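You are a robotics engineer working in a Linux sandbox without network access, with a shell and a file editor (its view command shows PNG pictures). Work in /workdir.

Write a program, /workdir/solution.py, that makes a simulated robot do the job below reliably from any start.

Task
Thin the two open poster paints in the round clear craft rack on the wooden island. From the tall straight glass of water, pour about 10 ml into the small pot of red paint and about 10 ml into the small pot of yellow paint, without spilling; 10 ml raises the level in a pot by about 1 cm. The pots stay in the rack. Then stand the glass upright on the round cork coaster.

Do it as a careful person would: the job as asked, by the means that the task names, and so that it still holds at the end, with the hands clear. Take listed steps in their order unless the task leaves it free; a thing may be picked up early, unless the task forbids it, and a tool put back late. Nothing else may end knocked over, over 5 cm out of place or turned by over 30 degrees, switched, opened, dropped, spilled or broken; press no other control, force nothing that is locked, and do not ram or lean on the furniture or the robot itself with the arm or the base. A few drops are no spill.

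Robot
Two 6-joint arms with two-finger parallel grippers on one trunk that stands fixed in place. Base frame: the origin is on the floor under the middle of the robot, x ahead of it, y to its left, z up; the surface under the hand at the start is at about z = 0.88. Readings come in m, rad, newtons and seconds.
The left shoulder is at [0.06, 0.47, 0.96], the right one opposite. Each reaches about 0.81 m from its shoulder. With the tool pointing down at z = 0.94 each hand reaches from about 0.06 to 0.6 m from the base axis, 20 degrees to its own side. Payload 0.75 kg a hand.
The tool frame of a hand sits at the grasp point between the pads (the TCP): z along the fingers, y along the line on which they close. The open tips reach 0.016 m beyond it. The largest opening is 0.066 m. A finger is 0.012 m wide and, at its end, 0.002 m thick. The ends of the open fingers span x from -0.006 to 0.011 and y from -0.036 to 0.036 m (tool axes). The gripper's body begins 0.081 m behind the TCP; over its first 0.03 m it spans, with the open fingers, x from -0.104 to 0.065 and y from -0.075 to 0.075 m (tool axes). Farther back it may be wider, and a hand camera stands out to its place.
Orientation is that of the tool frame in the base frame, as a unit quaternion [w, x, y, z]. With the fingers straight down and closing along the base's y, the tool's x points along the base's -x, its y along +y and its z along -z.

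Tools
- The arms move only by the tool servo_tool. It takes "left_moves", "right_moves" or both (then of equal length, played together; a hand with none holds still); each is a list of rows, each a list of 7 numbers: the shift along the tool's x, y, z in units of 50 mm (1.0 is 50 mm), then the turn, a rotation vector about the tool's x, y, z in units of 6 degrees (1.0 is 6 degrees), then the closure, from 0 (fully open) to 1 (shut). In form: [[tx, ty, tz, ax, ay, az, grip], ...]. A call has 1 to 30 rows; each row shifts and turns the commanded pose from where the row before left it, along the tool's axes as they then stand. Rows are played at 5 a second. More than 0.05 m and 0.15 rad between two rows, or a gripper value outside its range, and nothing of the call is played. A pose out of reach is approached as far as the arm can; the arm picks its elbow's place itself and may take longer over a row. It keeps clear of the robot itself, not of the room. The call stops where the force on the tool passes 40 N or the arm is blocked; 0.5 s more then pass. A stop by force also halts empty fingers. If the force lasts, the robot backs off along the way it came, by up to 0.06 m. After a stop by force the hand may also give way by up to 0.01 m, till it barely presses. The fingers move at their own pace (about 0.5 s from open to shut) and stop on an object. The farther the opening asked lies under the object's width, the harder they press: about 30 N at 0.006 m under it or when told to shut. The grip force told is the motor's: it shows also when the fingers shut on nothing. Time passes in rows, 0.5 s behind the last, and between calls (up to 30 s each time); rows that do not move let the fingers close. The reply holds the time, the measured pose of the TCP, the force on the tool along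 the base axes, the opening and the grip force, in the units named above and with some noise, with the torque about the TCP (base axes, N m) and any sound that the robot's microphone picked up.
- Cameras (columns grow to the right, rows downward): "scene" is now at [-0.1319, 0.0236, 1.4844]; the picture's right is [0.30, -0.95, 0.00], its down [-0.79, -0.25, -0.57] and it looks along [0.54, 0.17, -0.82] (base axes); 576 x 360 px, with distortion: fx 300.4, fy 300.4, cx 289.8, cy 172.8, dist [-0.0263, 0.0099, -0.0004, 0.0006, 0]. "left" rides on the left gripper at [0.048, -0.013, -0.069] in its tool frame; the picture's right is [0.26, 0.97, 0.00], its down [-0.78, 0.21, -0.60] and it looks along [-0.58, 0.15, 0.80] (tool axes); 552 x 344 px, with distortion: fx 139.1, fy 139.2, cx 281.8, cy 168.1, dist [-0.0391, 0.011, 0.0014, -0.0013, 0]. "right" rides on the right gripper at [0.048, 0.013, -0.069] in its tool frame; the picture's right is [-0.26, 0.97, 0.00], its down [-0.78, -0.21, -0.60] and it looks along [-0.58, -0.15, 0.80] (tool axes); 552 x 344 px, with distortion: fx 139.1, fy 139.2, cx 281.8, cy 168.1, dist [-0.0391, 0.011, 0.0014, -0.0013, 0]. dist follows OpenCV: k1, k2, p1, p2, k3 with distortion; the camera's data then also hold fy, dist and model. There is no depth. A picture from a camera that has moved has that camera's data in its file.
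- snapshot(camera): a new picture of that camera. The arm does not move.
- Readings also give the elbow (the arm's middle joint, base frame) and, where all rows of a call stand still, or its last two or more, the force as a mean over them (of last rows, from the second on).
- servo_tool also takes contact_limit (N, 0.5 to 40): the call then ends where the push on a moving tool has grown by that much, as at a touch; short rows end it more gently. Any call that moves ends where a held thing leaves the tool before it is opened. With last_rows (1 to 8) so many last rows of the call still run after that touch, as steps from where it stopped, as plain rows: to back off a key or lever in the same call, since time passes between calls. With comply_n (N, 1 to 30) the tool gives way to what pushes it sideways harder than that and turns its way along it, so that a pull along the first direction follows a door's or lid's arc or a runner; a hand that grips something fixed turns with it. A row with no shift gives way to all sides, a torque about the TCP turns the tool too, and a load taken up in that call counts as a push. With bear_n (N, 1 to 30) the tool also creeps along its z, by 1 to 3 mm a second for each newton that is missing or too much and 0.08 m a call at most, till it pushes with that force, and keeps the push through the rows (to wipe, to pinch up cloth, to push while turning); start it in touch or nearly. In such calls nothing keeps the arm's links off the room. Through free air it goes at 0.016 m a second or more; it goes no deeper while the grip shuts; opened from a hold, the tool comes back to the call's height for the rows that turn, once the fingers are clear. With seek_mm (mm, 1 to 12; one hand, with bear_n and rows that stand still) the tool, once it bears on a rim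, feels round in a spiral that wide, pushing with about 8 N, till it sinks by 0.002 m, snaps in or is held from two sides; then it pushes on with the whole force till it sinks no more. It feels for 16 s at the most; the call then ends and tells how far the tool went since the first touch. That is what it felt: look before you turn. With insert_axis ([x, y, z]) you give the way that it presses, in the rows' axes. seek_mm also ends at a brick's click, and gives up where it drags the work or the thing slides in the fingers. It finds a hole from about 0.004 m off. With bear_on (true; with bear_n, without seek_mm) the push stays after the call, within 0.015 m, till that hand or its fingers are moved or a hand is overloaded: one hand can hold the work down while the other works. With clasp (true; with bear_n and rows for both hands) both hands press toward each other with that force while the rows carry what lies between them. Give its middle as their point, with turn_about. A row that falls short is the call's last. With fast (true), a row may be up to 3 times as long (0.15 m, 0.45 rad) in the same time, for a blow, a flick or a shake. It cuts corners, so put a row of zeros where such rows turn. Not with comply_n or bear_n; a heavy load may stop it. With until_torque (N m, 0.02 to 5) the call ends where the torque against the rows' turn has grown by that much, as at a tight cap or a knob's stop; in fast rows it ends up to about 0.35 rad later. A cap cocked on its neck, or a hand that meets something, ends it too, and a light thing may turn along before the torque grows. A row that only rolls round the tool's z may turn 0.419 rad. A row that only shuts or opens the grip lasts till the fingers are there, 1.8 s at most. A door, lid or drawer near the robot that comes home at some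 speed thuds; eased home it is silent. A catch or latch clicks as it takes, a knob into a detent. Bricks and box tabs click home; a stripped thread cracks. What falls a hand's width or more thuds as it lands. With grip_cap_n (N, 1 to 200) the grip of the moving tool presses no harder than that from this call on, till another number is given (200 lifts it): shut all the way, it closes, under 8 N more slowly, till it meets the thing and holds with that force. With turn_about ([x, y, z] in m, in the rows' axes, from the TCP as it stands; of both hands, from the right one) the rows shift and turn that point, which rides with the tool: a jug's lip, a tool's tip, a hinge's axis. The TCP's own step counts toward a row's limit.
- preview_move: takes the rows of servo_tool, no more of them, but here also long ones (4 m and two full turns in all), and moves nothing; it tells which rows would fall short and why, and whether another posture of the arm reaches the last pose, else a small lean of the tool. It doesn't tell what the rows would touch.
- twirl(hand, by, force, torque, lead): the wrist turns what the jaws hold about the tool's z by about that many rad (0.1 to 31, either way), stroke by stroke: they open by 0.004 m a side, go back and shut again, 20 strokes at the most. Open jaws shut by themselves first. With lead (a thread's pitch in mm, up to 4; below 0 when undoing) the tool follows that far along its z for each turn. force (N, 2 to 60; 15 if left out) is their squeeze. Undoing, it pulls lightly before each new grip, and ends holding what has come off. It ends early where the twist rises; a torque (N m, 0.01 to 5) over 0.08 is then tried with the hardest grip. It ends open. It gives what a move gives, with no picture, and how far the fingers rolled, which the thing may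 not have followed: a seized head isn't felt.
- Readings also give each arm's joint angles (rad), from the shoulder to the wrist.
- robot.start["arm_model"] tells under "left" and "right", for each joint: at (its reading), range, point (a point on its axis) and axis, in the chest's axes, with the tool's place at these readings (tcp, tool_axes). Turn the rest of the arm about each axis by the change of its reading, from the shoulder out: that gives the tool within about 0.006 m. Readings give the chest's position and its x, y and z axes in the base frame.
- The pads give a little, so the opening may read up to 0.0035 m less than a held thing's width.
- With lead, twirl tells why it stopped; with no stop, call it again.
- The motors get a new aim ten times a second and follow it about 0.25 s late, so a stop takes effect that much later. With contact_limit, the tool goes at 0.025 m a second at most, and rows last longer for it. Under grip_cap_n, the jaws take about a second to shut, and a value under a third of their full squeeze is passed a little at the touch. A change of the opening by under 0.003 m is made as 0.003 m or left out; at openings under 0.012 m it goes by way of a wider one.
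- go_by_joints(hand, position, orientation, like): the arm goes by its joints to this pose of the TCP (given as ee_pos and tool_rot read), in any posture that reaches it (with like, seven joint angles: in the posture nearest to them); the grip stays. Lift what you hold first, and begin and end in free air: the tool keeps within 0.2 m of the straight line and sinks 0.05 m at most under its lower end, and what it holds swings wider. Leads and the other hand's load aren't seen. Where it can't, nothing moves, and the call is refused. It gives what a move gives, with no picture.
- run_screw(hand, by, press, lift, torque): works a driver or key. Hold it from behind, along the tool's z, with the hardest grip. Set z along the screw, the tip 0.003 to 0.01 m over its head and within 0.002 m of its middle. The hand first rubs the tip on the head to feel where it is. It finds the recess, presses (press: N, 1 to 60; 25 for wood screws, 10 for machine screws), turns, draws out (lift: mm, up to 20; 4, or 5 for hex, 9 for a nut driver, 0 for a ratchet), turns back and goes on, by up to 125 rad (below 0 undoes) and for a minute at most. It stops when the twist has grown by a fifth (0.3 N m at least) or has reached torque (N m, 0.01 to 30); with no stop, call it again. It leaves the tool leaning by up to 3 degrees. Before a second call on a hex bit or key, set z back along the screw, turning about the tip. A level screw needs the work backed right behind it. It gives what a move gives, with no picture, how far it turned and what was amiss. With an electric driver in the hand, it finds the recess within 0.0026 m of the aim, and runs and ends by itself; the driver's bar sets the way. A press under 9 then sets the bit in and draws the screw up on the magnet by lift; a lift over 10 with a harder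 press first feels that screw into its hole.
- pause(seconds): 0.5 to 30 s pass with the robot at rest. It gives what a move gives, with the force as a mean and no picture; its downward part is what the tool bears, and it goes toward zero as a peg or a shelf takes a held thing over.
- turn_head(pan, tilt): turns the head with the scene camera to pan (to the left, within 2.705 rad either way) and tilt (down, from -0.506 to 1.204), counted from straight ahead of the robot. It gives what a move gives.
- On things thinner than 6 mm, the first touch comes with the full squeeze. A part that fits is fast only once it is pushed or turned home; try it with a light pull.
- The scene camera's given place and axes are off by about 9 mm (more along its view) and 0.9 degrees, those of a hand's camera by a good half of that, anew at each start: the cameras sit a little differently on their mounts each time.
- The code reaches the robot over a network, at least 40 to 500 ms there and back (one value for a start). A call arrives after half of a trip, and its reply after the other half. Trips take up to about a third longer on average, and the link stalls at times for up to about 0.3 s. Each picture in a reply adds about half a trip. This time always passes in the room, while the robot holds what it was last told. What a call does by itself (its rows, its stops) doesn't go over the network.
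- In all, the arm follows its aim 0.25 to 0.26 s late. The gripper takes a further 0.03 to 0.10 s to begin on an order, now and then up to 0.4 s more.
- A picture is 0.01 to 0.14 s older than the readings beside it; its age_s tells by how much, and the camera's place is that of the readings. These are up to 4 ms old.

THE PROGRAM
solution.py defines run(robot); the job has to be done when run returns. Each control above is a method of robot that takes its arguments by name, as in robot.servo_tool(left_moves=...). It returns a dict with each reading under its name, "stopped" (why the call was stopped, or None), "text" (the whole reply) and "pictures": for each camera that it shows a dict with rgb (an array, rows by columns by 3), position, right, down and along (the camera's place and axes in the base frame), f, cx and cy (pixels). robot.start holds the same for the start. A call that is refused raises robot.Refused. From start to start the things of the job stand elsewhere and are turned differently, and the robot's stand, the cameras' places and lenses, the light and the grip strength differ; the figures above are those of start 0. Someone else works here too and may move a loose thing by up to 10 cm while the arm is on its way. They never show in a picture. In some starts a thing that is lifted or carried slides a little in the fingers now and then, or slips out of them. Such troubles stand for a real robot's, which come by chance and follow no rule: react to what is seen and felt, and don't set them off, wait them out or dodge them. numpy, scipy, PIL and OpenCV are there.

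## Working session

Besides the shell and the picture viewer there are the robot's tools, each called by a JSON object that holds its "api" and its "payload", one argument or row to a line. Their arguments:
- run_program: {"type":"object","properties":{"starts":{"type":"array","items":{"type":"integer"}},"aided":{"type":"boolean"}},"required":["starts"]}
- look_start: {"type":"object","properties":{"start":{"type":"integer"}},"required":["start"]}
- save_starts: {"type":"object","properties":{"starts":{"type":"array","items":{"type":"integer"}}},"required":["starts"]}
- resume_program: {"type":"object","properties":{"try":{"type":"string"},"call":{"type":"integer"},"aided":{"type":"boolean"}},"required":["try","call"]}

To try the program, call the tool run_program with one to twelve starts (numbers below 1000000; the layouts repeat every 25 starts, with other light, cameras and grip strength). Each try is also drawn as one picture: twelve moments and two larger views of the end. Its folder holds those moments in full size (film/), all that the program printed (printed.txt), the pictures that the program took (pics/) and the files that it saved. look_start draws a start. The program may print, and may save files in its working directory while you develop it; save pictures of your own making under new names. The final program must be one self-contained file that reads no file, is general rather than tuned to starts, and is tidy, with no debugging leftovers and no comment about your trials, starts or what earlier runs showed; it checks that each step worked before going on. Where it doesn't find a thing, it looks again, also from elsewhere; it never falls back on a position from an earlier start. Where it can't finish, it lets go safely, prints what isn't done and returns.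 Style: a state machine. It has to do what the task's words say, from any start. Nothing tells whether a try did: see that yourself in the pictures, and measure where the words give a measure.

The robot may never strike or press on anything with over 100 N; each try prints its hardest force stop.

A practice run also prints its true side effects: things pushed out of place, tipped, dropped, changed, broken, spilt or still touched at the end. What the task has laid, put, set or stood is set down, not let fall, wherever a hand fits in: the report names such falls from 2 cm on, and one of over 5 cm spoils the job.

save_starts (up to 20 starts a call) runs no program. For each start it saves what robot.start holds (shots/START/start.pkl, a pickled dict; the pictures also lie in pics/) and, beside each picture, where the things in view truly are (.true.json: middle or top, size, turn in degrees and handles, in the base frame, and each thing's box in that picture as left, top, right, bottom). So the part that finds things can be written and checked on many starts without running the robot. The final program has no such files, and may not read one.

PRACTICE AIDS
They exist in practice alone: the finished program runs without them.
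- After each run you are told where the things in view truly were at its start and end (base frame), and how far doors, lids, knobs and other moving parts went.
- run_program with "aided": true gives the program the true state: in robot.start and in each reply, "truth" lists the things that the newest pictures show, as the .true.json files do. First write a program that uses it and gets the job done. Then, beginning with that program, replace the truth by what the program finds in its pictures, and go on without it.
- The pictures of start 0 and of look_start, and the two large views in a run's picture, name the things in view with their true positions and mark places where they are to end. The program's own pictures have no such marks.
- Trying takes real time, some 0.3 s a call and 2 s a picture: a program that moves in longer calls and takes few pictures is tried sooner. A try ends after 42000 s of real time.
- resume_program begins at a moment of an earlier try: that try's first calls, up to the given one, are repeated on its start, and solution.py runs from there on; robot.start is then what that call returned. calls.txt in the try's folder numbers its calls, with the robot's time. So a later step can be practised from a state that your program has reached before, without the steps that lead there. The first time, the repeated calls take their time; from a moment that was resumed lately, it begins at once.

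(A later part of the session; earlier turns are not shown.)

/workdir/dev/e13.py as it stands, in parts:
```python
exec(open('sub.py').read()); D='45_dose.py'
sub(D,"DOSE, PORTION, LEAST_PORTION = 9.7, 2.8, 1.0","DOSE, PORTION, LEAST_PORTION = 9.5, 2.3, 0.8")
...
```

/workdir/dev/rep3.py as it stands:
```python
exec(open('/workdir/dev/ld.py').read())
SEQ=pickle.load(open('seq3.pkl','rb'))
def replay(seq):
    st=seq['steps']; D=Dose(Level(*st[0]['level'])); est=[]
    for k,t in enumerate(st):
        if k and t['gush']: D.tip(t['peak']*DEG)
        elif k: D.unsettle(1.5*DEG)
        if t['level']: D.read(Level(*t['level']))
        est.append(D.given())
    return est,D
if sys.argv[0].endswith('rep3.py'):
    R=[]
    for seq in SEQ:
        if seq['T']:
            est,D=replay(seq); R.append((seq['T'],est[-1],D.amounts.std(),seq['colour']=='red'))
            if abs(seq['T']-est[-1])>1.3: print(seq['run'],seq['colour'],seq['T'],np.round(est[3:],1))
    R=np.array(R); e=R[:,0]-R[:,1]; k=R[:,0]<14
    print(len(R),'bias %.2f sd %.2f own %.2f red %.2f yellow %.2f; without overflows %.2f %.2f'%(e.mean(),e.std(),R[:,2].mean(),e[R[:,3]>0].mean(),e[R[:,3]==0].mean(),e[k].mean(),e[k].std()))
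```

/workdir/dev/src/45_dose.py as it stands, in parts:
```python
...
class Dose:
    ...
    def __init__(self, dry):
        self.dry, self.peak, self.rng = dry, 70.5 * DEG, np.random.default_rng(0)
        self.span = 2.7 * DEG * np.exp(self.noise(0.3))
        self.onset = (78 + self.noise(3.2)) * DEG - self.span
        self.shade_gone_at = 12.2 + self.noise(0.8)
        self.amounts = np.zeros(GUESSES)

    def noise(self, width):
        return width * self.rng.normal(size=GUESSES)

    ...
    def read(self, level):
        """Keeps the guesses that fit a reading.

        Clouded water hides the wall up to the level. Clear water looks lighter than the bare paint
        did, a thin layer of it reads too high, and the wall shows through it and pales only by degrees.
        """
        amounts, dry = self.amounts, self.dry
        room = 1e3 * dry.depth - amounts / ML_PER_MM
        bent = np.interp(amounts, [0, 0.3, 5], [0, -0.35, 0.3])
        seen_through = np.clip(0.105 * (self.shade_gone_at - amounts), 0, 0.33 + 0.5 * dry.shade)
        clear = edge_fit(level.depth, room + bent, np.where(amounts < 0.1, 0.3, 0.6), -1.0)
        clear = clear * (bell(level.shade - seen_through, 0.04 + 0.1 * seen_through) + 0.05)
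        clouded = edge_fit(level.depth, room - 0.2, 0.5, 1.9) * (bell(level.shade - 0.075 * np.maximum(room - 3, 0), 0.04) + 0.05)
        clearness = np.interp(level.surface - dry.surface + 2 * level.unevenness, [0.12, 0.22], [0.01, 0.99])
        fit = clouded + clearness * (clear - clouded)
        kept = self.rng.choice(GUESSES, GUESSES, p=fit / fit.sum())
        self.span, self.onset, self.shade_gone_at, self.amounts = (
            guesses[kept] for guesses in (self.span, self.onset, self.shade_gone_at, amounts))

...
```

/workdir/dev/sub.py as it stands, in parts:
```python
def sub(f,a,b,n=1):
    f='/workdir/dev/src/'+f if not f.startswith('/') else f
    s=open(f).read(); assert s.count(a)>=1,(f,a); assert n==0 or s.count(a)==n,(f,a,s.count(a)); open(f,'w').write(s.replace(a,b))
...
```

```bash
cd /workdir/dev; cp -r src src_ctx13; python - <<'E'
exec(open('sub.py').read())
sub('45_dose.py','12.2 + self.noise(0.8)','11.9 + self.noise(0.7)')
sub('45_dose.py','0.105 * (self.shade_gone_at','0.097 * (self.shade_gone_at')
sub('45_dose.py','0.04 + 0.1 * seen_through','0.035 + 0.07 * seen_through')
E
python rep3.py | tail -1; python build.py final; sed -n 1,370p ../solution.py
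```

```text
41 bias 0.31 sd 1.22 own 0.94 red 0.13 yellow 0.53; without overflows 0.19 1.12
1722 lines
"""Thins the red and the yellow poster paint from the glass of water, then stands the glass on its coaster.

The glass is held just under its rim with the hand's camera above it. That camera then sees
the rim, the pot's mouth and the level in the pot in one picture, and the pour is steered by it.
Lengths are in metres and angles in radians unless a name or a comment says otherwise.
"""
from collections import Counter, namedtuple
from copy import copy

import cv2
import numpy as np
from scipy.ndimage import map_coordinates
from scipy.optimize import least_squares
from scipy.spatial.transform import Rotation

DEG = np.pi / 180
UP = np.array([0.0, 0.0, 1.0])

# Sizes of the things of the job.
TABLE = 0.88
GLASS_RADIUS, GLASS_HEIGHT, RIM_RADIUS = 0.031, 0.15, 0.030
WATER_RADIUS, WATER_UNDER_RIM = 0.028, (0.086, 0.122)
COASTER_RADIUS, COASTER_TOP = 0.05, TABLE + 0.006
POT_RADIUS, POT_SHOULDER, POT_NECK, POT_MOUTH, POT_BORE = 0.0205, 0.0043, 0.0138, 0.0153, 0.018
POT_TOP = TABLE + 0.064
LID_TOP, LOOSE_LID_TOP, TALL_THINGS_TOP = TABLE + 0.077, TABLE + 0.014, TABLE + 0.32
TRUNK_FRONT, TRUNK_TOP = 0.15, TABLE + 0.015

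# The rack, in its own axes with the origin on its pivot: a low front with the pots, a tall back.
RACK_RADIUS, RACK_FRONT_TOP, RACK_DIVIDER = 0.138, TABLE + 0.06, -0.038
RACK_WALL_TOP, RACK_CONTENTS_TOP = TABLE + 0.125, TABLE + 0.2
RACK_YELLOW = np.array([-0.077, -0.080, 0.0])
RACK_LIDS = np.array([[-0.101, -0.037, 0.0], [-0.108, 0.010, 0.0], [-0.060, -0.020, 0.0]])


class Trouble(Exception):
    """A step did not work."""


# ---------------------------------------------------------------- geometry

def norm(v):
    return np.linalg.norm(v, axis=-1)


def unit(v):
    v = np.asarray(v, float)
    return v / np.maximum(norm(v), 1e-12)[..., None]


def across(v, axis):
    """The part of v at right angles to a unit axis."""
    return v - (v * axis).sum(-1, keepdims=True) * axis


def angle_between(a, b):
    return np.arccos(np.clip((a * b).sum(-1), -1, 1))


def turn(vector):
    return Rotation.from_rotvec(vector).as_matrix()


def turn_vector(matrix):
    return Rotation.from_matrix(matrix).as_rotvec()


def turn_onto(a, b):
    """The smallest turn that takes unit vector a to unit vector b."""
    return turn(unit(np.cross(a, b)) * angle_between(a, b))


def about(axis, angle):
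    """Turns about a coordinate axis (0, 1 or 2), for any array of angles."""
    angle = np.asarray(angle, float)
    i, j = (axis + 1) % 3, (axis + 2) % 3
    m = np.zeros(angle.shape + (3, 3))
    m[..., axis, axis] = 1
    m[..., i, i] = m[..., j, j] = np.cos(angle)
    m[..., j, i] = np.sin(angle)
    m[..., i, j] = -np.sin(angle)
    return m


def heading(angle):
    return about(2, angle)[..., 0]


def at_height(point, z):
    return np.array([point[0], point[1], z])


def grid(*axes):
    """All combinations of the values on the axes, one a row."""
    return np.stack(np.meshgrid(*axes, indexing="ij"), -1).reshape(-1, len(axes))


def circle(centre, axis, radius, count):
    """Points on a circle, and the tangents there."""
    e1 = unit(np.cross(axis, [0.1, 1.0, 0.2]))
    e2 = np.cross(axis, e1)
    t = np.linspace(0, 2 * np.pi, count, endpoint=False)[:, None]
    return centre + radius * (np.cos(t) * e1 + np.sin(t) * e2), np.cos(t) * e2 - np.sin(t) * e1


# ---------------------------------------------------------------- kinematics

SIDE = {"right": 1.0, "left": -1.0}
JOINT_LOW = np.array([-3.05, -1.81, 0.035, -3.05, -1.83, -3.05])
JOINT_HIGH = np.array([3.05, 1.22, 3.10, 3.05, 2.19, 3.05])
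UPPER_ARM, ELBOW_BEND, FOREARM, HAND = 0.3058, 0.1958, 0.3, 0.1997
SPARE_REACH = 0.038  # A straighter elbow makes the joints' friction read as a large force.
MOST_OUTREACH = 0.685
PARKED = np.array([0.0, -0.2, 1.15, 0.0, 1.9, 0.0])


def shoulder(hand):
    return np.array([0.06, -0.47 * SIDE[hand], 0.96])


def forward(hand, q):
    """Place and axes of the tool, and places of the wrist and the elbow, for joint angles q."""
    side = SIDE[hand]
    q1, q2, q3, q4, q5, q6 = np.moveaxis(np.asarray(q, float), -1, 0)
    base = about(2, side * q1)
    elbow = shoulder(hand) + UPPER_ARM * (base @ about(1, q2 + ELBOW_BEND))[..., 2]
    forearm = base @ about(1, q2 + q3)
    wrist = elbow + FOREARM * forearm[..., 2]
    axes = forearm @ about(2, side * q4) @ about(1, q5) @ about(2, side * q6)
    return wrist + HAND * axes[..., 2], axes, wrist, elbow


def inverse(hand, place, axes, flip):
    """Joint angles for a tool pose with the wrist bent to the side `flip`, and the reach left over."""
    side = SIDE[hand]
    v = place - HAND * axes[..., 2] - shoulder(hand)
    reach = norm(v)
    bend = np.arccos(np.clip((reach ** 2 - UPPER_ARM ** 2 - FOREARM ** 2) / (2 * UPPER_ARM * FOREARM), -1, 1))
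    swing = np.arctan2(v[..., 1], v[..., 0])
    lead = np.arctan2(FOREARM * np.sin(bend), UPPER_ARM + FOREARM * np.cos(bend))
    q2 = np.arctan2(norm(v[..., :2]), v[..., 2]) - lead - ELBOW_BEND
    q3 = bend + ELBOW_BEND
    m = np.swapaxes(about(2, swing) @ about(1, q2 + q3), -1, -2) @ axes
    q4 = np.arctan2(flip * m[..., 1, 2], flip * m[..., 0, 2])
    q5 = flip * np.arccos(np.clip(m[..., 2, 2], -1, 1))
    q6 = np.arctan2(flip * m[..., 2, 1], -flip * m[..., 2, 0])
    return np.stack([side * swing, q2, q3, side * q4, q5, side * q6], -1), UPPER_ARM + FOREARM - reach


def outreach(q):
    """How far out from the shoulder the elbow and the tool are, which is what loads the shoulder."""
    q2, q3, q4, q5 = np.moveaxis(q, -1, 0)[1:5]
    elbow = UPPER_ARM * np.sin(q2 + ELBOW_BEND)
    hand = np.sin(q2 + q3) * np.cos(q5) + np.cos(q2 + q3) * np.sin(q5) * np.cos(q4)
    return elbow, elbow + FOREARM * np.sin(q2 + q3) + HAND * hand


def handy(q, spare):
    """Whether a posture leaves room for corrections: off the joint stops, the wrist bent, the elbow not straight."""
    inside = ((q > JOINT_LOW + 0.15) & (q < JOINT_HIGH - 0.15)).all(-1)
    return inside & (np.abs(q[..., 4]) > 0.28) & (spare > SPARE_REACH) & (outreach(q)[1] < MOST_OUTREACH)


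def drawn_in(hand, place, axes):
    """A tool place, moved level towards the shoulder as far as it takes to keep the elbow bent."""
    v = place - HAND * axes[..., 2] - shoulder(hand)
    allowed = np.sqrt(np.maximum((UPPER_ARM + FOREARM - SPARE_REACH - 0.001) ** 2 - v[..., 2] ** 2, 0))
    return place - unit(across(v, UP)) * np.maximum(norm(v[..., :2]) - allowed, 0)[..., None]


def side_grip_axes(azimuth, pitch):
    """Tool axes with the fingers towards an azimuth, pitched down, and the camera above them."""
    return about(2, azimuth) @ about(1, np.pi / 2 + pitch) @ about(2, np.pi)


# ---------------------------------------------------------------- cameras

def sample(image, uv):
    """Values of a picture at fractional pixel places."""
    if image.ndim == 3:
        return np.stack([sample(image[..., c], uv) for c in range(image.shape[2])], -1)
    return map_coordinates(image, [uv[..., 1], uv[..., 0]], order=1, mode="nearest")


def smooth(image, sigma):
    return cv2.GaussianBlur(image.astype(np.float32), (0, 0), sigma)


def peaks(profiles, offsets):
    """Place and height of the highest point of each profile, finer than the samples."""
    i = np.clip(profiles.argmax(1), 1, len(offsets) - 2)
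    a, b, c = (profiles[np.arange(len(profiles)), i + k] for k in (-1, 0, 1))
    fraction = np.clip(0.5 * (a - c) / np.minimum(a - 2 * b + c, -1e-9), -1, 1)
    return offsets[i] + (offsets[1] - offsets[0]) * fraction, b


class View:
    """A picture with its camera. The rows of `axes` are the picture's right, down and along."""

    def __init__(self, picture, place=None, axes=None, hidden=None):
        self.picture, self.rgb, self.hidden = picture, picture["rgb"], hidden
        self.place = np.array(picture["position"], float) if place is None else place
        self.axes = np.array([picture[k] for k in ("right", "down", "along")], float) if axes is None else axes

    def moved(self, shift, rotation):
        return View(self.picture, self.place + shift, self.axes @ turn(rotation).T)

    def behind(self, mask):
        return View(self.picture, self.place, self.axes, np.maximum(self.hidden, mask))

    def project(self, points):
        p = self.picture
        d = (points - self.place) @ self.axes.T
        x, y = (np.clip(d[..., i] / np.maximum(d[..., 2], 1e-3), -2.5, 2.5) for i in (0, 1))
        k1, k2, p1, p2 = p["dist"][:4]
        r2 = x * x + y * y
        k = 1 + k1 * r2 + k2 * r2 * r2
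        return np.stack([p["cx"] + p["f"] * (x * k + 2 * p1 * x * y + p2 * (r2 + 2 * x * x)),
                         p["cy"] + p["fy"] * (y * k + p1 * (r2 + 2 * y * y) + 2 * p2 * x * y)], -1)

    def shows(self, points, border=2):
        uv = self.project(points)
        inside = ((uv > border) & (uv < np.array(self.rgb.shape[1::-1]) - 1 - border)).all(-1)
        return inside if self.hidden is None else inside & (sample(self.hidden, uv) < 0.5)

    def read(self, image, points):
        return sample(image, self.project(points))

    def normals(self, points, tangents):
        """Pixel places of points on a curve, and the curve's normals in the picture."""
        uv = self.project(points)
        t = unit(self.project(points + 1e-4 * tangents) - uv)
        return uv, np.stack([t[..., 1], -t[..., 0]], -1)


def best_spot(score, centre, reach, step):
    """The spot on a level plane round `centre` that scores highest, searched coarsely and then finely."""
    for half, spacing in ((reach, step), (step, step / 4)):
        dx, dy = (np.arange(-r, r + spacing / 2, spacing) for r in np.broadcast_to(half, 2))
        spots = centre + grid(dx, dy, [0.0])
        scores = np.concatenate([score(part) for part in np.array_split(spots, len(spots) // 2000 + 1)])
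        centre = spots[scores.argmax()]
    return centre, scores.max()


def ring(radius, count=24):
    return circle(np.zeros(3), UP, radius, count)[0]


# ---------------------------------------------------------------- finding things on the table

WORK_MIDDLE, WORK_REACH = np.array([0.48, -0.05, TABLE]), (0.32, 0.48)


def paintness(rgb, colour):
    """How much each pixel has the colour of a paint, from 0 to 1."""
    r, g, b = np.moveaxis(rgb.astype(np.float32), -1, 0)
    excess = r - g - np.maximum(g - b, 0) if colour == "red" else g - b - 1.5 * np.abs(0.86 * r - g)
    return np.clip(excess / (r + 15), 0, 1)


def paleness(view, centre=WORK_MIDDLE, reach=0.3):
    """How much paler than the table's wood each pixel is: about 0 for wood, 0.5 for cork, 1 for grey."""
    r, g, b = np.moveaxis(smooth(view.rgb, 0.7) + 6, -1, 0)
    blueness = np.log(b / r)
    spots = centre + grid(*[np.linspace(-reach, reach, 40)] * 2, [0.0])
    values = view.read(blueness, spots[view.shows(spots)])
    wood = np.median(values[values < np.percentile(values, 10) + 0.35])
    return (blueness - wood) / max(-wood, 0.5)


def find_pot(view, colour, centre, reach):
    paint = smooth(paintness(view.rgb, colour), 0.6)
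    inside, outside = np.vstack([ring(0.016, 12), ring(0.008, 4)]), ring(0.027)
    outside = outside[outside @ unit(across(centre - view.place, UP)) > -0.01]
    spot, score = best_spot(lambda s: view.read(paint, s[:, None] + inside).mean(1)
                            - view.read(paint, s[:, None] + outside).mean(1),
                            at_height(centre, POT_TOP - 0.004), reach, 0.006)
    return at_height(spot, POT_TOP), score


def find_rack_yaw(view, yellow):
    """The rack's turn, from the white lids of the closed pots beside the yellow one, and how clearly they show."""
    rgb = smooth(view.rgb, 0.6)
    white = rgb.min(2) / np.percentile(rgb.min(2), 99)
    trials = grid(np.arange(-40, 40.1, 1) * DEG, *[np.arange(-0.003, 0.0031, 0.0015)] * 2)
    lids = (RACK_LIDS - RACK_YELLOW) @ np.swapaxes(about(2, trials[:, 0]), 1, 2) + at_height(yellow, LID_TOP)
    lids[..., :2] += trials[:, None, 1:]
    contrast = view.read(white, lids[:, :, None] + ring(0.0165)) - view.read(white, lids[:, :, None] + ring(0.0225))
    scores = contrast.mean((1, 2))
    return trials[scores.argmax(), 0], scores.max()


def find_rack(view):
    """The mouths of the two open pots and the rack's turn, or None."""
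    red, red_score = find_pot(view, "red", WORK_MIDDLE, WORK_REACH)
    yellow, yellow_score = find_pot(view, "yellow", red, 0.18)
    if min(red_score, yellow_score) < 0.2 or not 0.1 < norm(red - yellow) < 0.18:
        return None
    yaw, lid_score = find_rack_yaw(view, yellow)
    return ({"red": red, "yellow": yellow}, yaw) if lid_score > 0.1 else None


def find_glass(view, pivot):
    """The foot of the standing glass, known by the grey water low down and the dark line of its rim, and a score."""
    pale = np.clip(paleness(view) / 0.5, 0, 1)
    light = np.log(smooth(view.rgb.mean(2), 0.6) + 20)
    rim, tangents = circle(GLASS_HEIGHT * UP, UP, RIM_RADIUS, 20)
    arc = heading(np.linspace(-1.2, 1.2, 5))

    def zone(feet, radius, low, high):
        """Paleness on the near arc, the two sides and the far arc of a piece of upright cylinder."""
        away = unit(across(feet - view.place, UP))
        frames = np.stack([away, np.cross(UP, away), np.broadcast_to(UP, away.shape)], 1)
        side = np.outer(np.linspace(0.008, 0.04, 5), UP)
        outline = np.vstack([low * UP - radius * arc, side + [0, radius, 0], side - [0, radius, 0],
                             high * UP + radius * arc])
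        return view.read(pale, feet[:, None] + outline @ frames).reshape(len(feet), 4, -1).mean(2)

    def rim_line(feet):
        uv, n = view.normals(feet[:, None] + rim, tangents)
        flanks = np.minimum(sample(light, uv + 2 * n), sample(light, uv - 2 * n))
        return np.tanh((flanks - sample(light, uv)) / 0.06).mean(1)

    def score(feet):
        inside, outside = zone(feet, 0.022, 0.008, 0.038), zone(feet, 0.038, 0.0, 0.06)
        scores = 0.5 * (inside.mean(1) + inside.min(1)) - outside.mean(1)
        scores *= view.shows(feet + 0.03 * UP) & (norm((feet - pivot)[:, :2]) > RACK_RADIUS + 0.02)
        likely = scores > 0.25
        lines = [rim_line(feet[likely] + shift) for shift in grid(*[(-0.002, 0.002)] * 2, (-0.006, 0, 0.006))]
        scores[likely] += 0.3 * np.max(lines, 0)
        return scores

    return best_spot(score, WORK_MIDDLE, WORK_REACH, 0.005)


def water_shows(view, rim, axis):
    """Whether there is grey water where a glass with this rim would have it."""
    points = circle(rim - (GLASS_HEIGHT - 0.03) * axis, axis, 0.015, 12)[0]
    return np.median(view.read(paleness(view, at_height(rim, TABLE)), points)) > 0.25


def find_coaster(view, pivot):
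    """The middle of the coaster's top, a disc of cork with wood round it, and the share of its edge that shows."""
    pale = smooth(paleness(view), 0.5)

    def score(spots):
        middle, edge, beyond = (view.read(pale, spots[:, None] + ring(r, 32)) for r in (0.028, 0.042, 0.058))
        step = np.clip((np.minimum(middle, edge) - beyond) / 0.2, 0, 1)
        cork_on_wood = np.clip((0.85 - edge) / 0.2, 0, 1) * np.clip((0.3 - beyond) / 0.15, 0, 1)
        fits = (step * cork_on_wood - np.clip(1 - edge / 0.15, 0, 1)) * view.shows(spots[:, None] + ring(0.058, 32))
        return fits.mean(1) * (norm((spots - pivot)[:, :2]) > RACK_RADIUS + 0.02)

    return best_spot(score, at_height(WORK_MIDDLE, COASTER_TOP), WORK_REACH, 0.006)


def bare_spots(view):
    """Places where the table is bare wood all round a standing glass."""
    wood = (paleness(view) < 0.2).astype(np.float32)
    spots = grid(np.arange(0.2, 0.66, 0.01), np.arange(-0.36, 0.3, 0.01), [TABLE])
    points = spots[:, None] + np.vstack([ring(0.02, 6), ring(0.04, 12), ring(0.056)])
    return spots[((view.read(wood, points) > 0.5) & view.shows(points)).all(1)]


# ---------------------------------------------------------------- measuring with a hand's camera

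def camera_place(hand):
    """About where a hand's camera sits in the tool's frame."""
    return np.array([0.048, 0.013 * SIDE[hand], -0.069])
```

```bash
cd /workdir/dev; sed -n 370,910p ../solution.py
```

```text
def finger_edges():
    """Points on those edges of the open fingers that the camera sees, and their tangents, in the tool's frame."""
    root, tip, tip_top, tip_out, back = np.array([[-22.65, 38.8, -45], [-0.95, 33, 16.75], [8.65, 33, 16.75],
                                                  [8.65, 35.85, 16.75], [16.3, 50.75, -20]]) * 1e-3
    points, tangents = [], []
    for side in (1, -1):
        for a, b, shares in ((root, tip, np.linspace(0, 0.96, 24)), (tip, tip_top, np.linspace(0.3, 0.7, 6)),
                             (tip_out, back, np.linspace(0.1, 1, 12))):
            points.append((a + shares[:, None] * (b - a)) * [1, side, 1])
            tangents.append(np.tile(side * unit(b - a) * [1, side, 1], (len(shares), 1)))
    return np.vstack(points), np.vstack(tangents)


def fit_mount(view):
    """Corrects a view that is given in the tool's frame until the open fingers lie where the picture shows them."""
    bright = smooth(view.rgb.max(2), 0.7)
    light = np.log(bright + 20)
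    points, tangents = finger_edges()
    shifts = grid(*[np.arange(-0.0144, 0.0145, 0.0012)] * 3)
    uv, n = view.normals(points[::2] - shifts[:, None], tangents[::2])
    contrast = np.clip(sample(light, uv + 2.5 * n) - sample(light, uv - 2.5 * n), -0.6, 0.6).mean(1)
    error = np.r_[shifts[contrast.argmax()] * 1e3, 0, 0, 0]

    def corrected(e):
        return view.moved(e[:3] * 1e-3, e[3:] * 1e-2)

    for width in (5, 3, 2):
        uv, n = corrected(error).normals(points, tangents)
        seen, strength = edges_along(bright, uv, n, width)
        error = least_squares(lambda e: np.r_[((corrected(e).project(points) - seen) * n).sum(1) * (strength > 12) / 0.3,
                                              e[:3] / 5, e[3:] / 0.6], error, loss="soft_l1").x
    return corrected(error)


def finger_mask(view):
    """The pixels that the fingers cover, for a view given in the tool's frame."""
    mask = np.zeros(view.rgb.shape[:2], np.uint8)
    outline = np.array([[-40, 43, -60], [-23, 35, -45], [-1, 29.5, 17], [9, 29.5, 17], [10, 36, 17], [26, 58, -45]])
    for side in (1, -1):
        uv = view.project(outline * [1e-3, side * 1e-3, 1e-3])
        corners = [[side * 2000, uv[-1, 1]], [side * 2000, 2000], [uv[0, 0], 2000]]
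        cv2.fillPoly(mask, [np.vstack([uv, corners]).astype(np.int32)], 1)
    return mask.astype(np.float32)


def edges_along(image, uv, normals, width, either_way=False):
    """Where the picture rises (or changes) most steeply along each normal, within a width in pixels, and by how much."""
    offsets = np.linspace(-width, width, 21)
    places, step = uv[:, None] + offsets[:, None] * normals[:, None], 0.75 * normals[:, None]
    rise = sample(image, places + step) - sample(image, places - step)
    offset, strength = peaks(np.abs(rise) if either_way else rise, offsets)
    return uv + offset[:, None] * normals, strength


class Edges:
    """Which way the edges and lines of a picture run, whether they are light or dark."""

    def __init__(self, view):
        gy, gx = np.gradient(np.log(smooth(view.rgb, 0.7) + 25), axis=(0, 1))
        energy = (gx * gx + gy * gy).mean(2) + 0.025 ** 2
        self.view, self.blurred = view, {}
        self.field = np.dstack([(gx * gx - gy * gy).mean(2) / energy, (2 * gx * gy).mean(2) / energy])

    def agreement(self, points, tangents, blur):
        """From -1 to 1: how well the picture's edges run along curves, at each of their points."""
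        if blur not in self.blurred:
            self.blurred[blur] = smooth(self.field, blur)
        uv, n = self.view.normals(points, tangents)
        a, b = np.moveaxis(sample(self.blurred[blur], uv), -1, 0)
        return a * (n[..., 0] ** 2 - n[..., 1] ** 2) + 2 * b * n[..., 0] * n[..., 1]


def glass_outline(eye, rims, axes, count):
    """Points and tangents of glasses seen from `eye`: 2 * count on the rim, then count on the sides."""
    rims, axes = rims[:, None], axes[:, None]
    towards = across(eye - rims, axes)
    e1, e2 = unit(towards), np.cross(axes, unit(towards))
    t = np.linspace(0, 2 * np.pi, 2 * count, endpoint=False)[:, None]
    rim, along = rims + RIM_RADIUS * (np.cos(t) * e1 + np.sin(t) * e2), np.cos(t) * e2 - np.sin(t) * e1
    rim += 0.0008 * np.tile([1, -1], count)[:, None] * unit(np.cross(along, rim - eye))
    graze = np.minimum(RIM_RADIUS / norm(towards), 0.99)[..., None]
    outward = graze * e1 + np.repeat([1, -1], count // 2)[:, None] * np.sqrt(1 - graze ** 2) * e2
    sides = rims + RIM_RADIUS * outward - np.tile(0.008 + 0.125 * np.linspace(0, 1, count // 2) ** 1.5, 2)[:, None] * axes
    return np.concatenate([rim, sides], 1), np.concatenate([along, np.broadcast_to(axes, sides.shape)], 1)


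def fit_glass(view, pose, reach, steps, spread, water_share):
    """The middle of the glass's rim, its axis, and how well the picture agrees with that outline.

    `pose` turns rows of numbers into rims and axes. The numbers are searched within `reach`
    in `steps` and then refined; `spread` tells how far from zero each is expected to lie.
    In an upright glass the water's surface, at whatever level fits best, counts with `water_share`.
    """
    edges, rng = Edges(view), np.random.default_rng(0)

    def agreement(rims, axes, blur, count):
        """A rim seen edge-on is a mere line, and to a camera that looks into the glass its sides do not show."""
        points, tangents = glass_outline(view.place, rims, axes, count)
        agree, sight = edges.agreement(points, tangents, blur), view.place - rims
        rim = agree[:, :2 * count].mean(1) * np.clip((unit(sight) * axes).sum(1) / 0.14, 0, 1)
        share = 0.35 * np.clip(2 * norm(across(sight, axes)) / GLASS_RADIUS - 2.2, 0, 1)
        scores = (1 - water_share) * ((1 - share) * rim + share * agree[:, 2 * count:].mean(1))
        if water_share:
            likely, on_rim = np.argsort(-scores)[:400, None], np.arange(0, 2 * count, 2)
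            surface = rims[likely] + (points[likely, on_rim] - rims[likely]) * WATER_RADIUS / RIM_RADIUS
            levels = [edges.agreement(surface - depth * axes[likely], tangents[likely, on_rim], blur).mean(1)
                      for depth in np.arange(*WATER_UNDER_RIM, 0.003 * blur)]
            scores[likely[:, 0]] += water_share * np.max(levels, 0)
        return scores

    def best(trials, blur, count, keep):
        parts = np.array_split(trials, len(trials) // 3000 + 1)
        scores = np.concatenate([agreement(*pose(part), blur, count) for part in parts])
        return trials[np.argsort(0.01 * ((trials / spread) ** 2).sum(1) - scores)[:keep]]

    trials = best(grid(*[np.arange(-(r // s), r // s + 1) * s for r, s in zip(reach, steps)]), 2.5, 14, 40)
    for k, (blur, keep) in enumerate(((2.0, 30), (1.5, 20), (1.2, 15), (1.2, 10), (1.2, 10), (1.2, 10))):
        trials = np.repeat(trials, 400 // len(trials), 0)
        trials = best(trials + 0.5 * 0.7 ** k * np.array(steps) * rng.normal(size=trials.shape), blur, 32, keep)
    rims, axes = pose(np.median(trials, 0)[None])
    return rims[0], axes[0], agreement(rims, axes, 1.2, 32)[0]


def fit_standing_glass(view, rim, axis, reach, lean=6.5 * DEG):
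    ahead = unit(across(rim - view.place, UP))
    frame, step = np.array([ahead, np.cross(UP, ahead), UP]), 0.025 * norm(rim - view.place)
    within = (reach, reach, min(reach, 0.02), lean, lean)
    return fit_glass(view, lambda x: (rim + x[:, :3] @ frame, unit(axis + x[:, 3:] @ frame[:2])),
                     within, (1.6 * step, step, step, 3 * DEG, 3 * DEG), within, water_share=0.25)


def fit_held_glass(view, rim, axis, share=1.0):
    """For a view in the tool's frame. Between the pads the glass can slide two ways and swing about their line."""
    def pose(x):
        axes = unit(about(1, x[:, 2]) @ axis + np.outer(x[:, 3], [0, 1, 0]))
        shifts = np.column_stack([np.zeros(len(x)), x[:, 4], x[:, 1]])
        return across(rim, axis) + (rim @ axis + x[:, :1]) * axes + shifts, axes

    return fit_glass(view, pose, share * np.array([0.024, 0.012, 48 * DEG, 0, 0]), (0.0015, 0.002, 2 * DEG, 1.5 * DEG, 0.001),
                     (0.015, 0.005, 30 * DEG, 2 * DEG, 0.0015), water_share=0.0)


def glass_mask(view, rim, axis):
    """The pixels that a glass covers."""
    ends = np.vstack([circle(rim - depth * axis, axis, GLASS_RADIUS + 0.001, 24)[0] for depth in (0, GLASS_HEIGHT)])
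    mask = np.zeros(view.rgb.shape[:2], np.uint8)
    cv2.fillConvexPoly(mask, cv2.convexHull(np.round(view.project(ends)).astype(np.int32)), 1)
    return mask.astype(np.float32)


def find_coaster_below(view, centre, reach):
    """The middle of the coaster from close by, and a score.

    It is found by the cork's speckles, which stand out against the wood's streaks, and then placed by its edge.
    """
    colours = np.log(smooth(view.rgb, 0.6) + 20)
    gy, gx = np.gradient(smooth(np.log(view.rgb.sum(2) + 40.0), 0.6))
    xx, xy, yy = (smooth(product, 1.4) for product in (gx * gx, gx * gy, gy * gy))
    speckle = 0.5 * np.log(np.maximum(xx + yy - np.hypot(xx - yy, 2 * xy), 1e-8))
    brown = (np.abs(paleness(view, centre) - 0.3) < 0.55).astype(np.float32)
    edges, (edge, tangents) = Edges(view), circle(np.zeros(3), UP, COASTER_RADIUS, 36)
    arcs = ring(COASTER_RADIUS, 96).reshape(16, 6, 3)

    def corkness(spots):
        middle, inner, on, outer = (spots[:, None] + share * edge for share in (0.65, 0.88, 1.0, 1.2))
        step = np.minimum(view.read(speckle, middle), view.read(speckle, inner)) - view.read(speckle, outer)
        fits = view.read(brown, inner) * (np.tanh(step / 0.7) + 0.5 * edges.agreement(on, tangents, 1.2))
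        seen = view.shows(inner) & view.shows(outer)
        return (fits * seen).sum(1) / (seen.sum(1) + 12)

    def contrast(spots):
        inner, outer = (view.read(colours, spots[:, None, None] + share * arcs).mean(2) for share in (0.968, 1.032))
        return np.tanh(norm(inner - outer) / 0.25).sum(1)

    spot, score = best_spot(corkness, centre, reach, 0.005)
    arcs = arcs[(view.shows(spot + 0.84 * arcs) & view.shows(spot + 1.16 * arcs)).all(1)]
    return (best_spot(contrast, spot, 0.018, 0.002)[0] if len(arcs) > 2 else spot), score


def table_margin(view, spot):
    """How far the table's wood reaches from a spot towards the robot, up to 0.08."""
    backs = np.arange(0, 0.081, 0.004)
    points = spot + grid(-backs, np.linspace(-0.1, 0.1, 41), [0.0]).reshape(len(backs), -1, 3)
    seen = view.shows(points)
    wood = (view.read(paleness(view, spot), points) < 0.55) & seen
    return backs[(wood.sum(1) + 1 < 0.25 * seen.sum(1)) | (backs == backs[-1])][0]


def pot_outline(eye, mouth, axis):
    """A pot as seen from `eye`: 46 points on its outline, 26 on the far and 10 on the near edge of its mouth, tangents, weights."""
    height = (eye - mouth) @ axis
    towards = across(eye - mouth, axis)
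    distance = norm(towards)

    def radial(angles):
        return np.outer(np.cos(angles), towards / distance) + np.outer(np.sin(angles), np.cross(axis, towards) / distance)

    angles = np.linspace(0.9, 2 * np.pi - 0.9, 36)
    bulge, slope = POT_RADIUS - POT_NECK, np.full(len(angles), 0.5)
    for _ in range(6):
        radius, drop = POT_NECK + bulge * np.cos(slope), POT_SHOULDER * (1 - np.sin(slope))
        slope = np.arctan2(POT_SHOULDER * np.maximum(radius - distance * np.cos(angles), 0), bulge * (height + drop))
    shoulder_points = radius[:, None] * radial(angles) - np.outer(drop, axis)
    shoulder_normals = unit(POT_SHOULDER * np.cos(slope)[:, None] * radial(angles) + np.outer(bulge * np.sin(slope), axis))
    sides = radial(np.repeat([1, -1], 5) * np.arccos(min(POT_RADIUS / distance, 1)))
    side_points = POT_RADIUS * sides - np.outer(np.tile(np.linspace(POT_SHOULDER, 0.03, 5), 2), axis)
    edge = radial(np.linspace(1.0, 2 * np.pi + 1.0, 36, endpoint=False))
    points = mouth + np.vstack([shoulder_points, side_points, POT_MOUTH * edge])
    tangents = np.vstack([np.cross(np.vstack([shoulder_normals, sides]), points[:46] - eye), np.cross(edge, axis)])
    return points, unit(tangents), np.r_[slope > 0.02, np.ones(46)]


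def fit_pot(view, colour, mouth, up, reach=0.0):
    """Middle of a pot's mouth, the pot's axis, and about the share of its outline in view that was found."""
    paint = smooth(paintness(view.rgb, colour), 0.6)
    light = np.log(smooth(view.rgb[..., 0], 0.6) + 15)
    outer, far, near = slice(0, 46), slice(46, 72), slice(72, None)

    def outline(middle, axis):
        points, tangents, weight = pot_outline(view.place, middle, axis)
        uv, n = view.normals(points, tangents)
        return points, uv, n * np.sign(((uv - view.project(middle)) * n).sum(1, keepdims=True)), weight

    expected = mouth
    for half in (reach, reach / 3, reach / 9) if reach else ():
        points, uv, n, weight = outline(mouth, up)
        shifts = grid(*[np.linspace(-half, half, 15)] * 2, np.linspace(-1, 1, 11) * min(half, 0.014))
        step = n * max(2.0, 30 * half / norm(mouth - view.place))
        uv = view.project(points + shifts[:, None])
        fits = np.hstack([sample(paint, uv[:, outer] - step[outer]) - sample(paint, uv[:, outer] + step[outer]),
                          np.tanh((sample(light, uv[:, far] + unit(n[far])) - sample(light, uv[:, far] - step[far])) / 0.4)])
        fits = np.where(view.shows(points + shifts[:, None])[:, :far.stop], fits, 0.3) @ weight[:far.stop] / far.stop
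        mouth = mouth + shifts[(fits - 0.04 * (norm(mouth + shifts - expected) / reach) ** 2).argmax()]

    def pose(x):
        return mouth + x[:3] * 1e-3, unit(up + np.r_[x[3:] * 1e-2, 0])

    def misses(x):
        return ((view.project(pot_outline(view.place, *pose(x))[0]) - seen) * n).sum(1)

    x = np.zeros(5)
    for width in (4, 2.5, 2):
        points, uv, n, weight = outline(*pose(x))
        seen, strength = edges_along(light, uv, n, width)
        seen[outer], strength[outer] = edges_along(-paint, uv[outer], n[outer], width)
        seen[near], strength[near] = edges_along(3 * light, uv[near], n[near], width + 1, either_way=True)
        weight = weight * (strength > 0.11) * view.shows(points, width)
        x = least_squares(lambda x: np.r_[misses(x) * weight / 0.4, x[2] / 6, x[3:] / 3], x, loss="soft_l1").x
    return (*pose(x), (weight @ (np.abs(misses(x)) < 1)) / (view.shows(points).sum() + 12))


Level = namedtuple("Level", "depth shade surface unevenness")
Level.__doc__ = """What shows in a pot: how far under the mouth the dark band of the far wall ends, if it does,
how much darker that wall is than the liquid's surface, and how light and how uneven the surface is."""


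def read_wall(view, mouth, up):
    """The level in a pot, or None if its far wall is hidden."""
    image, sight = smooth(np.log(view.rgb.sum(2) + 40.0), 0.4), mouth - view.place
    ahead, angles = unit(across(sight, up)), np.linspace(-0.5, 0.5, 21)[:, None]
    under_neck = (POT_BORE - POT_MOUTH) * -(sight @ up) / (sight @ ahead + POT_MOUTH)
    depths = np.arange(under_neck - 0.0005, 0.016, 0.0001)
    wall = mouth + POT_BORE * (np.cos(angles) * ahead + np.sin(angles) * np.cross(up, ahead))
    wall = wall[:, None] - depths[:, None] * up
    wall = wall[view.shows(wall[:, len(depths) // 3])]
    spots = grid(np.arange(-0.012, 0.0055, 0.001), np.arange(-0.012, 0.0125, 0.001))
    spots = mouth + spots[norm(spots) < 0.0125] @ [ahead, np.cross(up, ahead)]
    if len(wall) < 7 or view.shows(spots).mean() < 0.3:
        return None
    light = np.percentile(view.read(image, wall), 30, axis=0)
    ends = depths[light - np.minimum.accumulate(light) > 0.12]
    dim, surface = np.percentile(view.read(smooth(image, 0.9), spots[view.shows(spots)]), [4, 50])
    return Level(ends[0] if len(ends) else None, surface - light[depths > 0.003].mean(), surface, surface - dim)


# ---------------------------------------------------------------- planning

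GRIP_PITCH, GRIP_UNDER_RIM, GRIP_DEPTH = 12 * DEG, 0.04, 0.003
POUR_TILT, READY_TILT, CARRY_TILT, HOVER_TILT = 77 * DEG, 62 * DEG, 58 * DEG, 55 * DEG
LIP_BACK = 0.006
HOVER_UP, LIFT, STAND_OFF = 0.12, 0.1, 0.07
ROUTE_MARGIN, MOST_TWIST, AXES_ERROR = 0.045, 0.4, 3 * DEG

Hold = namedtuple("Hold", "rim axis")
Hold.__doc__ = "The middle of the glass's rim and the glass's axis, in the tool's frame."
Stance = namedtuple("Stance", "azimuth flip before above score")
Stance.__doc__ = "A way to take or set down the glass, with the postures at the stand-off and over the spot."
Pour = namedtuple("Pour", "azimuth spin height flip hover score")
Pour.__doc__ = "A way to pour: where the glass points, how it is spun on its axis, the lip's height over the pot."

_GRIP_AXES = side_grip_axes(0.0, GRIP_PITCH)
USUAL_HOLD = Hold(_GRIP_AXES.T @ [-GRIP_DEPTH, 0, GRIP_UNDER_RIM], _GRIP_AXES.T @ UP)


def slid(before, now):
    return norm(now.rim - before.rim) > 0.003 or angle_between(now.axis, before.axis) > 4 * DEG


def fit_to_carry(hold):
    return hold.rim @ hold.axis > 0.02


def fit_to_pour(hold):
    """Whether the glass still sits in the fingers nearly as it is meant to."""
    under_rim = hold.rim @ hold.axis
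    return (angle_between(hold.axis, USUAL_HOLD.axis) < 10 * DEG and 0.03 < under_rim < 0.052
            and norm(across(hold.rim, hold.axis) - across(USUAL_HOLD.rim, USUAL_HOLD.axis)) < 0.01)


def hand_points(hand, closed_by=0.0):
    """Points on the fingers, the gripper's body, the camera and its bracket, in the tool's frame."""
    fingers = ((16, -1, 9, 36), (5, -5, 11, 39), (-5, -9, 13, 43), (-20, -14, 17, 50), (-33, -19, 25, 56),
               (-45, -23, 24, 58), (-60, -20, 18, 58))
    points = [(x, s * (y - closed_by), z) for z, x0, x1, y in fingers for x in (x0, x1) for s in (1, -1)]
    points += [(x, y, z) for x in (-17, 15) for y in (-75, 75) for z in (-72, -95)]
    points += [(x, 13 * SIDE[hand] + y, z) for x, z in ((52, -60), (63, -72)) for y in (-10, 10)]
    points += [(x, y, z) for x, z in ((-105, -108), (-99, -90), (-75, -130), (-60, -85)) for y in (-28, 0, 28)]
    return np.array(points) * 1e-3


def glass_points(hold):
    depths = (0.0, 0.012, 0.024, 0.036, 0.048, 0.06, 0.075, 0.1, GLASS_HEIGHT)
    return np.vstack([circle(hold.rim - d * hold.axis, hold.axis, GLASS_RADIUS, 20)[0] for d in depths])


def post_distance(points, centre, radius, top):
    """Distance from an upright cylinder that stands on the table."""
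    out, over = norm(points[..., :2] - centre[:2]) - radius, points[..., 2] - top
    return np.hypot(np.maximum(out, 0), np.maximum(over, 0)) + np.minimum(np.maximum(out, over), 0)


class World:
    """Where the things were last seen. Pots are given by their mouths, the glass by its foot.

    The head's camera and each arm have errors of their own, so `shift` moves everything
    together to where a hand's camera finds one of the things.
    """

    def __init__(self, pots, rack_yaw):
        self.pots, self.glass, self.coaster = pots, None, None
        self.rack_axes = about(2, rack_yaw)
        self.pivot = at_height(pots["yellow"] - self.rack_axes @ RACK_YELLOW, TABLE)
        self.offset = np.zeros(3)

    def shift(self, by):
        self.offset, self.pivot = self.offset + by, self.pivot + by
        self.pots = {colour: pot + by for colour, pot in self.pots.items()}
        self.glass, self.coaster = (None if thing is None else thing + by for thing in (self.glass, self.coaster))

    def distance(self, points, without=()):
        """Distance from the nearest obstacle. What lies beyond the things of the job counts as one."""
        points = points - self.offset[2] * UP
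        x, y, z = np.moveaxis(points, -1, 0)
        far = 0.1 + max(thing[0] for thing in (self.pivot, self.glass, self.coaster) if thing is not None)
        before_divider = RACK_DIVIDER - (points - self.pivot) @ self.rack_axes[:, 0]
        parts = [z - TABLE,
                 np.maximum(z - TRUNK_TOP, x - self.offset[0] - TRUNK_FRONT),
                 np.maximum(z - LOOSE_LID_TOP, self.pivot[1] + RACK_RADIUS + 0.02 - y),
                 np.maximum(z - TALL_THINGS_TOP, far - x),
                 post_distance(points, self.pivot, RACK_RADIUS, RACK_FRONT_TOP),
                 np.maximum(post_distance(points, self.pivot, RACK_RADIUS, RACK_WALL_TOP), before_divider),
                 np.maximum(post_distance(points, self.pivot, RACK_RADIUS + 0.004, RACK_CONTENTS_TOP),
                            before_divider + 0.01)]
        parts += [post_distance(points, self.pivot + self.rack_axes @ lid, POT_RADIUS, LID_TOP) for lid in RACK_LIDS]
        parts += [post_distance(points, pot, POT_BORE, POT_TOP) for colour, pot in self.pots.items()
                  if colour not in without]
        if self.glass is not None and "glass" not in without:
            parts.append(post_distance(points, self.glass, GLASS_RADIUS, TABLE + GLASS_HEIGHT))
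        return np.min(parts, 0)

    def clearance(self, hand, q, hold=None, without=()):
        """Least distance of the arm, and of the glass if it is held, from the obstacles."""
        place, axes, wrist, elbow = forward(hand, q)
        points = hand_points(hand) if hold is None else np.vstack([hand_points(hand, 3), glass_points(hold)])
        tool = self.distance(place[..., None, :] + points @ np.swapaxes(axes, -1, -2), without) - AXES_ERROR * norm(points)
        spine = [wrist + f * (place - wrist) for f in (0.35, 0.18)]
        spine += [wrist + f * (elbow - wrist) for f in (0.0, 0.15, 0.3, 0.5, 0.75)]
        return np.minimum(tool.min(-1), self.distance(np.stack(spine, -2), without).min(-1) - 0.04)


def glass_frame(hold):
    """Axes of the held glass in the tool's frame: z along the glass, x the way the fingers point."""
    ahead = unit(across(UP, hold.axis))
    return np.column_stack([ahead, np.cross(hold.axis, ahead), hold.axis])


def standing_pose(hold, foot, azimuth):
    """Tool pose that has the held glass upright with its foot at a given place."""
    axes = about(2, azimuth) @ glass_frame(hold).T
    return foot + GLASS_HEIGHT * UP - axes @ hold.rim, axes


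def stand_off(place, azimuth, distance):
    """A place on the slightly falling line along which the fingers come to the glass."""
    return place + distance * (0.45 * UP - heading(azimuth))


def pouring_pose(hold, mouth, azimuth, spin, height, up=UP):
    """Tool pose that has the glass at the tilt for pouring, its lip over the near half of a pot's mouth."""
    swing = turn_onto(UP, up) @ about(2, azimuth)
    tipped = swing @ about(1, POUR_TILT)
    rim = mouth + np.multiply.outer(height, up) - LIP_BACK * swing[..., 0] - GLASS_RADIUS * tipped[..., 0]
    axes = tipped @ about(2, spin) @ glass_frame(hold).T
    return rim - axes @ hold.rim, axes


def tilt_of(hold, axes, up=UP):
    return angle_between(axes @ hold.axis, up)


def twist_of(hold, axes):
    """The share of the glass's weight that tries to swing it about the line between the pads."""
    return np.abs((np.cross(axes @ hold.axis, UP) * axes[..., 1]).sum(-1))


def roll_for(hold, axes, tilt, up=UP):
    """The least roll about the tool's z that gives the glass a tilt."""
    a, u = hold.axis, up @ axes
    rolled = np.arctan2(u[..., 0] * a[1] - u[..., 1] * a[0], u[..., 0] * a[0] + u[..., 1] * a[1])
    cosine = (np.cos(tilt) - a[2] * u[..., 2]) / (norm(a[:2]) * norm(u[..., :2]))
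    return np.sign(rolled) * np.arccos(np.clip(cosine, -1, 1)) - rolled


def tilted(hold, axes, tilt, up=UP):
    return axes @ about(2, roll_for(hold, axes, tilt, up))


def raised(hand, hold, place, axes, height):
    """A place on the way up from a pouring pose: straight up, then also back, which keeps the pot in the picture."""
    if height <= 0.02:
        return place + height * UP
    back = 0.5 * unit(across(axes[..., 2], UP)) + 0.3 * unit(across(axes @ hold.axis, UP))
    return drawn_in(hand, place + height * UP - (height - 0.02) * back, axes)


def past_finger(hand, place, axes, point):
    """How far a point lies on the open side of the lower finger's edge, as the hand's camera sees it."""
    eye, local = camera_place(hand), np.einsum("...i,...ij->...j", point - place, axes)
    local[..., 1], side = np.abs(local[..., 1]), np.sign(local[..., 1:2])
    eye = eye * np.concatenate([np.ones_like(side), side, np.ones_like(side)], -1)
    return ((local - eye) * unit(np.cross([0.024, 0.055, -0.045] - eye, [0.009, 0.033, 0.016] - eye))).sum(-1)


def plan_pours(world, hand, hold, colour):
    """The ways in which a hand can pour into a pot, the best first. The camera, which sits off centre, is on the low side."""
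    spins, heights = SIDE[hand] * np.arange(70, 91, 5) * DEG, np.arange(0.012, 0.031, 0.003)
    azimuth, spin, height, flip = grid(np.arange(-120, 121, 4) * DEG, spins, heights, (1, -1)).T
    mouth = world.pots[colour]
    place, axes = pouring_pose(hold, mouth, azimuth, spin, height)
    poses = ((0, READY_TILT), (0, POUR_TILT), (0, POUR_TILT + 4 * DEG), (0.04, READY_TILT), (HOVER_UP, HOVER_TILT))
    q, spare = inverse(hand, np.stack([raised(hand, hold, place, axes, rise) for rise, _ in poses]),
                       np.stack([tilted(hold, axes, tilt) for _, tilt in poses]), flip)
    shown = past_finger(hand, place, tilted(hold, axes, READY_TILT), mouth)
    usable = np.flatnonzero(handy(q, spare).all(0) & (np.abs(q - q[0]) < 1).all((0, 2)) & (shown > 0.008))
    q, spare, place, axes, shown = q[:, usable], spare[0, usable], place[usable], axes[usable], shown[usable]
    room = world.clearance(hand, q, hold, without=(colour, "glass"))
    room = np.minimum(room[:4].min(0), room[4] - 0.02)
    score = (np.minimum(room, 0.003) - 0.4 * (height[usable] - 0.012) + 0.007 - 0.008 * twist_of(hold, axes)
             - 0.3 * np.maximum(0.018 - shown, 0) - 0.1 * np.maximum(0.06 - spare, 0)
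             - 0.1 * np.maximum(outreach(q[0])[1] - 0.63, 0) - 0.005 * np.maximum(0.6 - np.abs(q[0, :, 4]), 0))
    ways = [Pour(azimuth[i], spin[i], height[i], flip[i], hover, s)
            for i, hover, s, r in zip(usable, q[4], score, room) if r > 0]
    return sorted(ways, key=lambda way: -way.score)


def plan_stances(world, hand, hold, foot):
    """The ways in which a hand can take the glass from a spot or set it down there, the best first."""
    azimuth, flip = grid(np.arange(-120, 121, 5) * DEG, (1, -1)).T
    place, axes = standing_pose(hold, foot, azimuth)
    places = np.stack([place, stand_off(place, azimuth, STAND_OFF), place + LIFT * UP])
    q, spare = inverse(hand, places, np.stack([axes] * 3), flip)
    usable = np.flatnonzero(handy(q, spare).all(0) & (np.abs(q - q[0]) < 1).all((0, 2)))
    room = world.clearance(hand, q[:, usable], without=("glass",)).min(0) + 0.005
    score = (np.minimum(room, 0.024) + 0.3 * np.clip(room - 0.024, 0, 0.02) - 0.02 * np.maximum(0.6 - np.abs(q[0, usable, 4]), 0)
             - 0.1 * np.maximum(0.06 - spare[0, usable], 0))
    ways = [Stance(azimuth[i], flip[i], q[1, i], q[2, i], s) for i, s, r in zip(usable, score, room) if r > 0.006]
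    return sorted(ways, key=lambda way: -way.score)


def effort(a, b):
    """How long the way between two postures is. Bending the wrist over to its other side counts extra."""
    return norm((a - b) * [1.5, 1.5, 1.0, 0.6, 0.8, 0.5]) + 1.0 * (a[..., 4] * b[..., 4] < 0)


def same_winding(a, b):
    """Whether the wrist gets from one posture to the other without turning the glass over."""
    return abs(a[3] + a[5] - b[3] - b[5]) < np.pi


def plan_route(worlds, hand, hold, start, goal):
    """Postures that lead from start to goal on straight lines in joint space, clear in each of the worlds, or None."""
    def room(q):
        return np.min([world.clearance(hand, q, hold) for world in worlds], 0)

    ends = np.stack([start, goal])
    end_places, end_room = forward(hand, ends)[0], room(ends)
    if hold is not None:
        end_axes = forward(hand, ends)[1]
        most_tilt = max(CARRY_TILT, tilt_of(hold, end_axes).max() + DEG)
        most_twist = max(MOST_TWIST, twist_of(hold, end_axes).max() + 0.03)

    def free(a, b):
        a, b = np.broadcast_arrays(np.atleast_2d(a), np.atleast_2d(b))
        q = a[:, None] + np.linspace(0, 1, 22)[1:-1, None] * (b - a)[:, None]
        places, axes = forward(hand, q)[:2]
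        ok = np.ones(len(q), bool)
        if hold is not None:
            ok = ((tilt_of(hold, axes) < most_tilt) & (twist_of(hold, axes) < most_twist)).all(1)
        near_ends = (end_room - 0.008 + 0.2 * norm(places[ok][:, :, None] - end_places)).min(-1)
        ok[ok] = (room(q[ok]) > np.minimum(near_ends, ROUTE_MARGIN)).all(1)
        return ok

    if free(start, goal)[0]:
        return [goal]
    rng = np.random.default_rng(0)
    for spread in (0.12, 0.25, 0.5):
        vias = start + rng.uniform(-0.1, 1.1, (1000, 1)) * (goal - start) + spread * rng.normal(size=(1000, 6))
        vias -= [0, 0.15, 0.1, 0, 0, 0]
        vias = vias[((vias > JOINT_LOW + 0.15) & (vias < JOINT_HIGH - 0.15)).all(1)
                    & (vias[:, 2] > 0.95) & (vias[:, 2] < 2.5) & (np.abs(vias[:, 4]) > 0.25)]
        if hold is not None:
            axes = forward(hand, vias)[1]
            vias = vias[(tilt_of(hold, axes) < most_tilt) & (twist_of(hold, axes) < most_twist)]
        vias = vias[room(vias) > ROUTE_MARGIN]
        vias = vias[np.argsort(effort(start, vias) + effort(vias, goal))[:100]]
        out, home = free(start, vias), free(vias, goal)
        if (out & home).any():
            return [vias[out & home][0], goal]
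        for via in vias[out][:6]:
            onward = vias[home][free(via, vias[home])]
            if len(onward):
                return [via, onward[0], goal]
    return None


# ---------------------------------------------------------------- dosing, in millilitres and millimetres

DOSE, PORTION, LEAST_PORTION, OVERSHOOT = 10.0, 2.3, 1.0, 0.6
ML_PER_MM, TILT_PER_ML = 1.05, 0.14 * DEG
```

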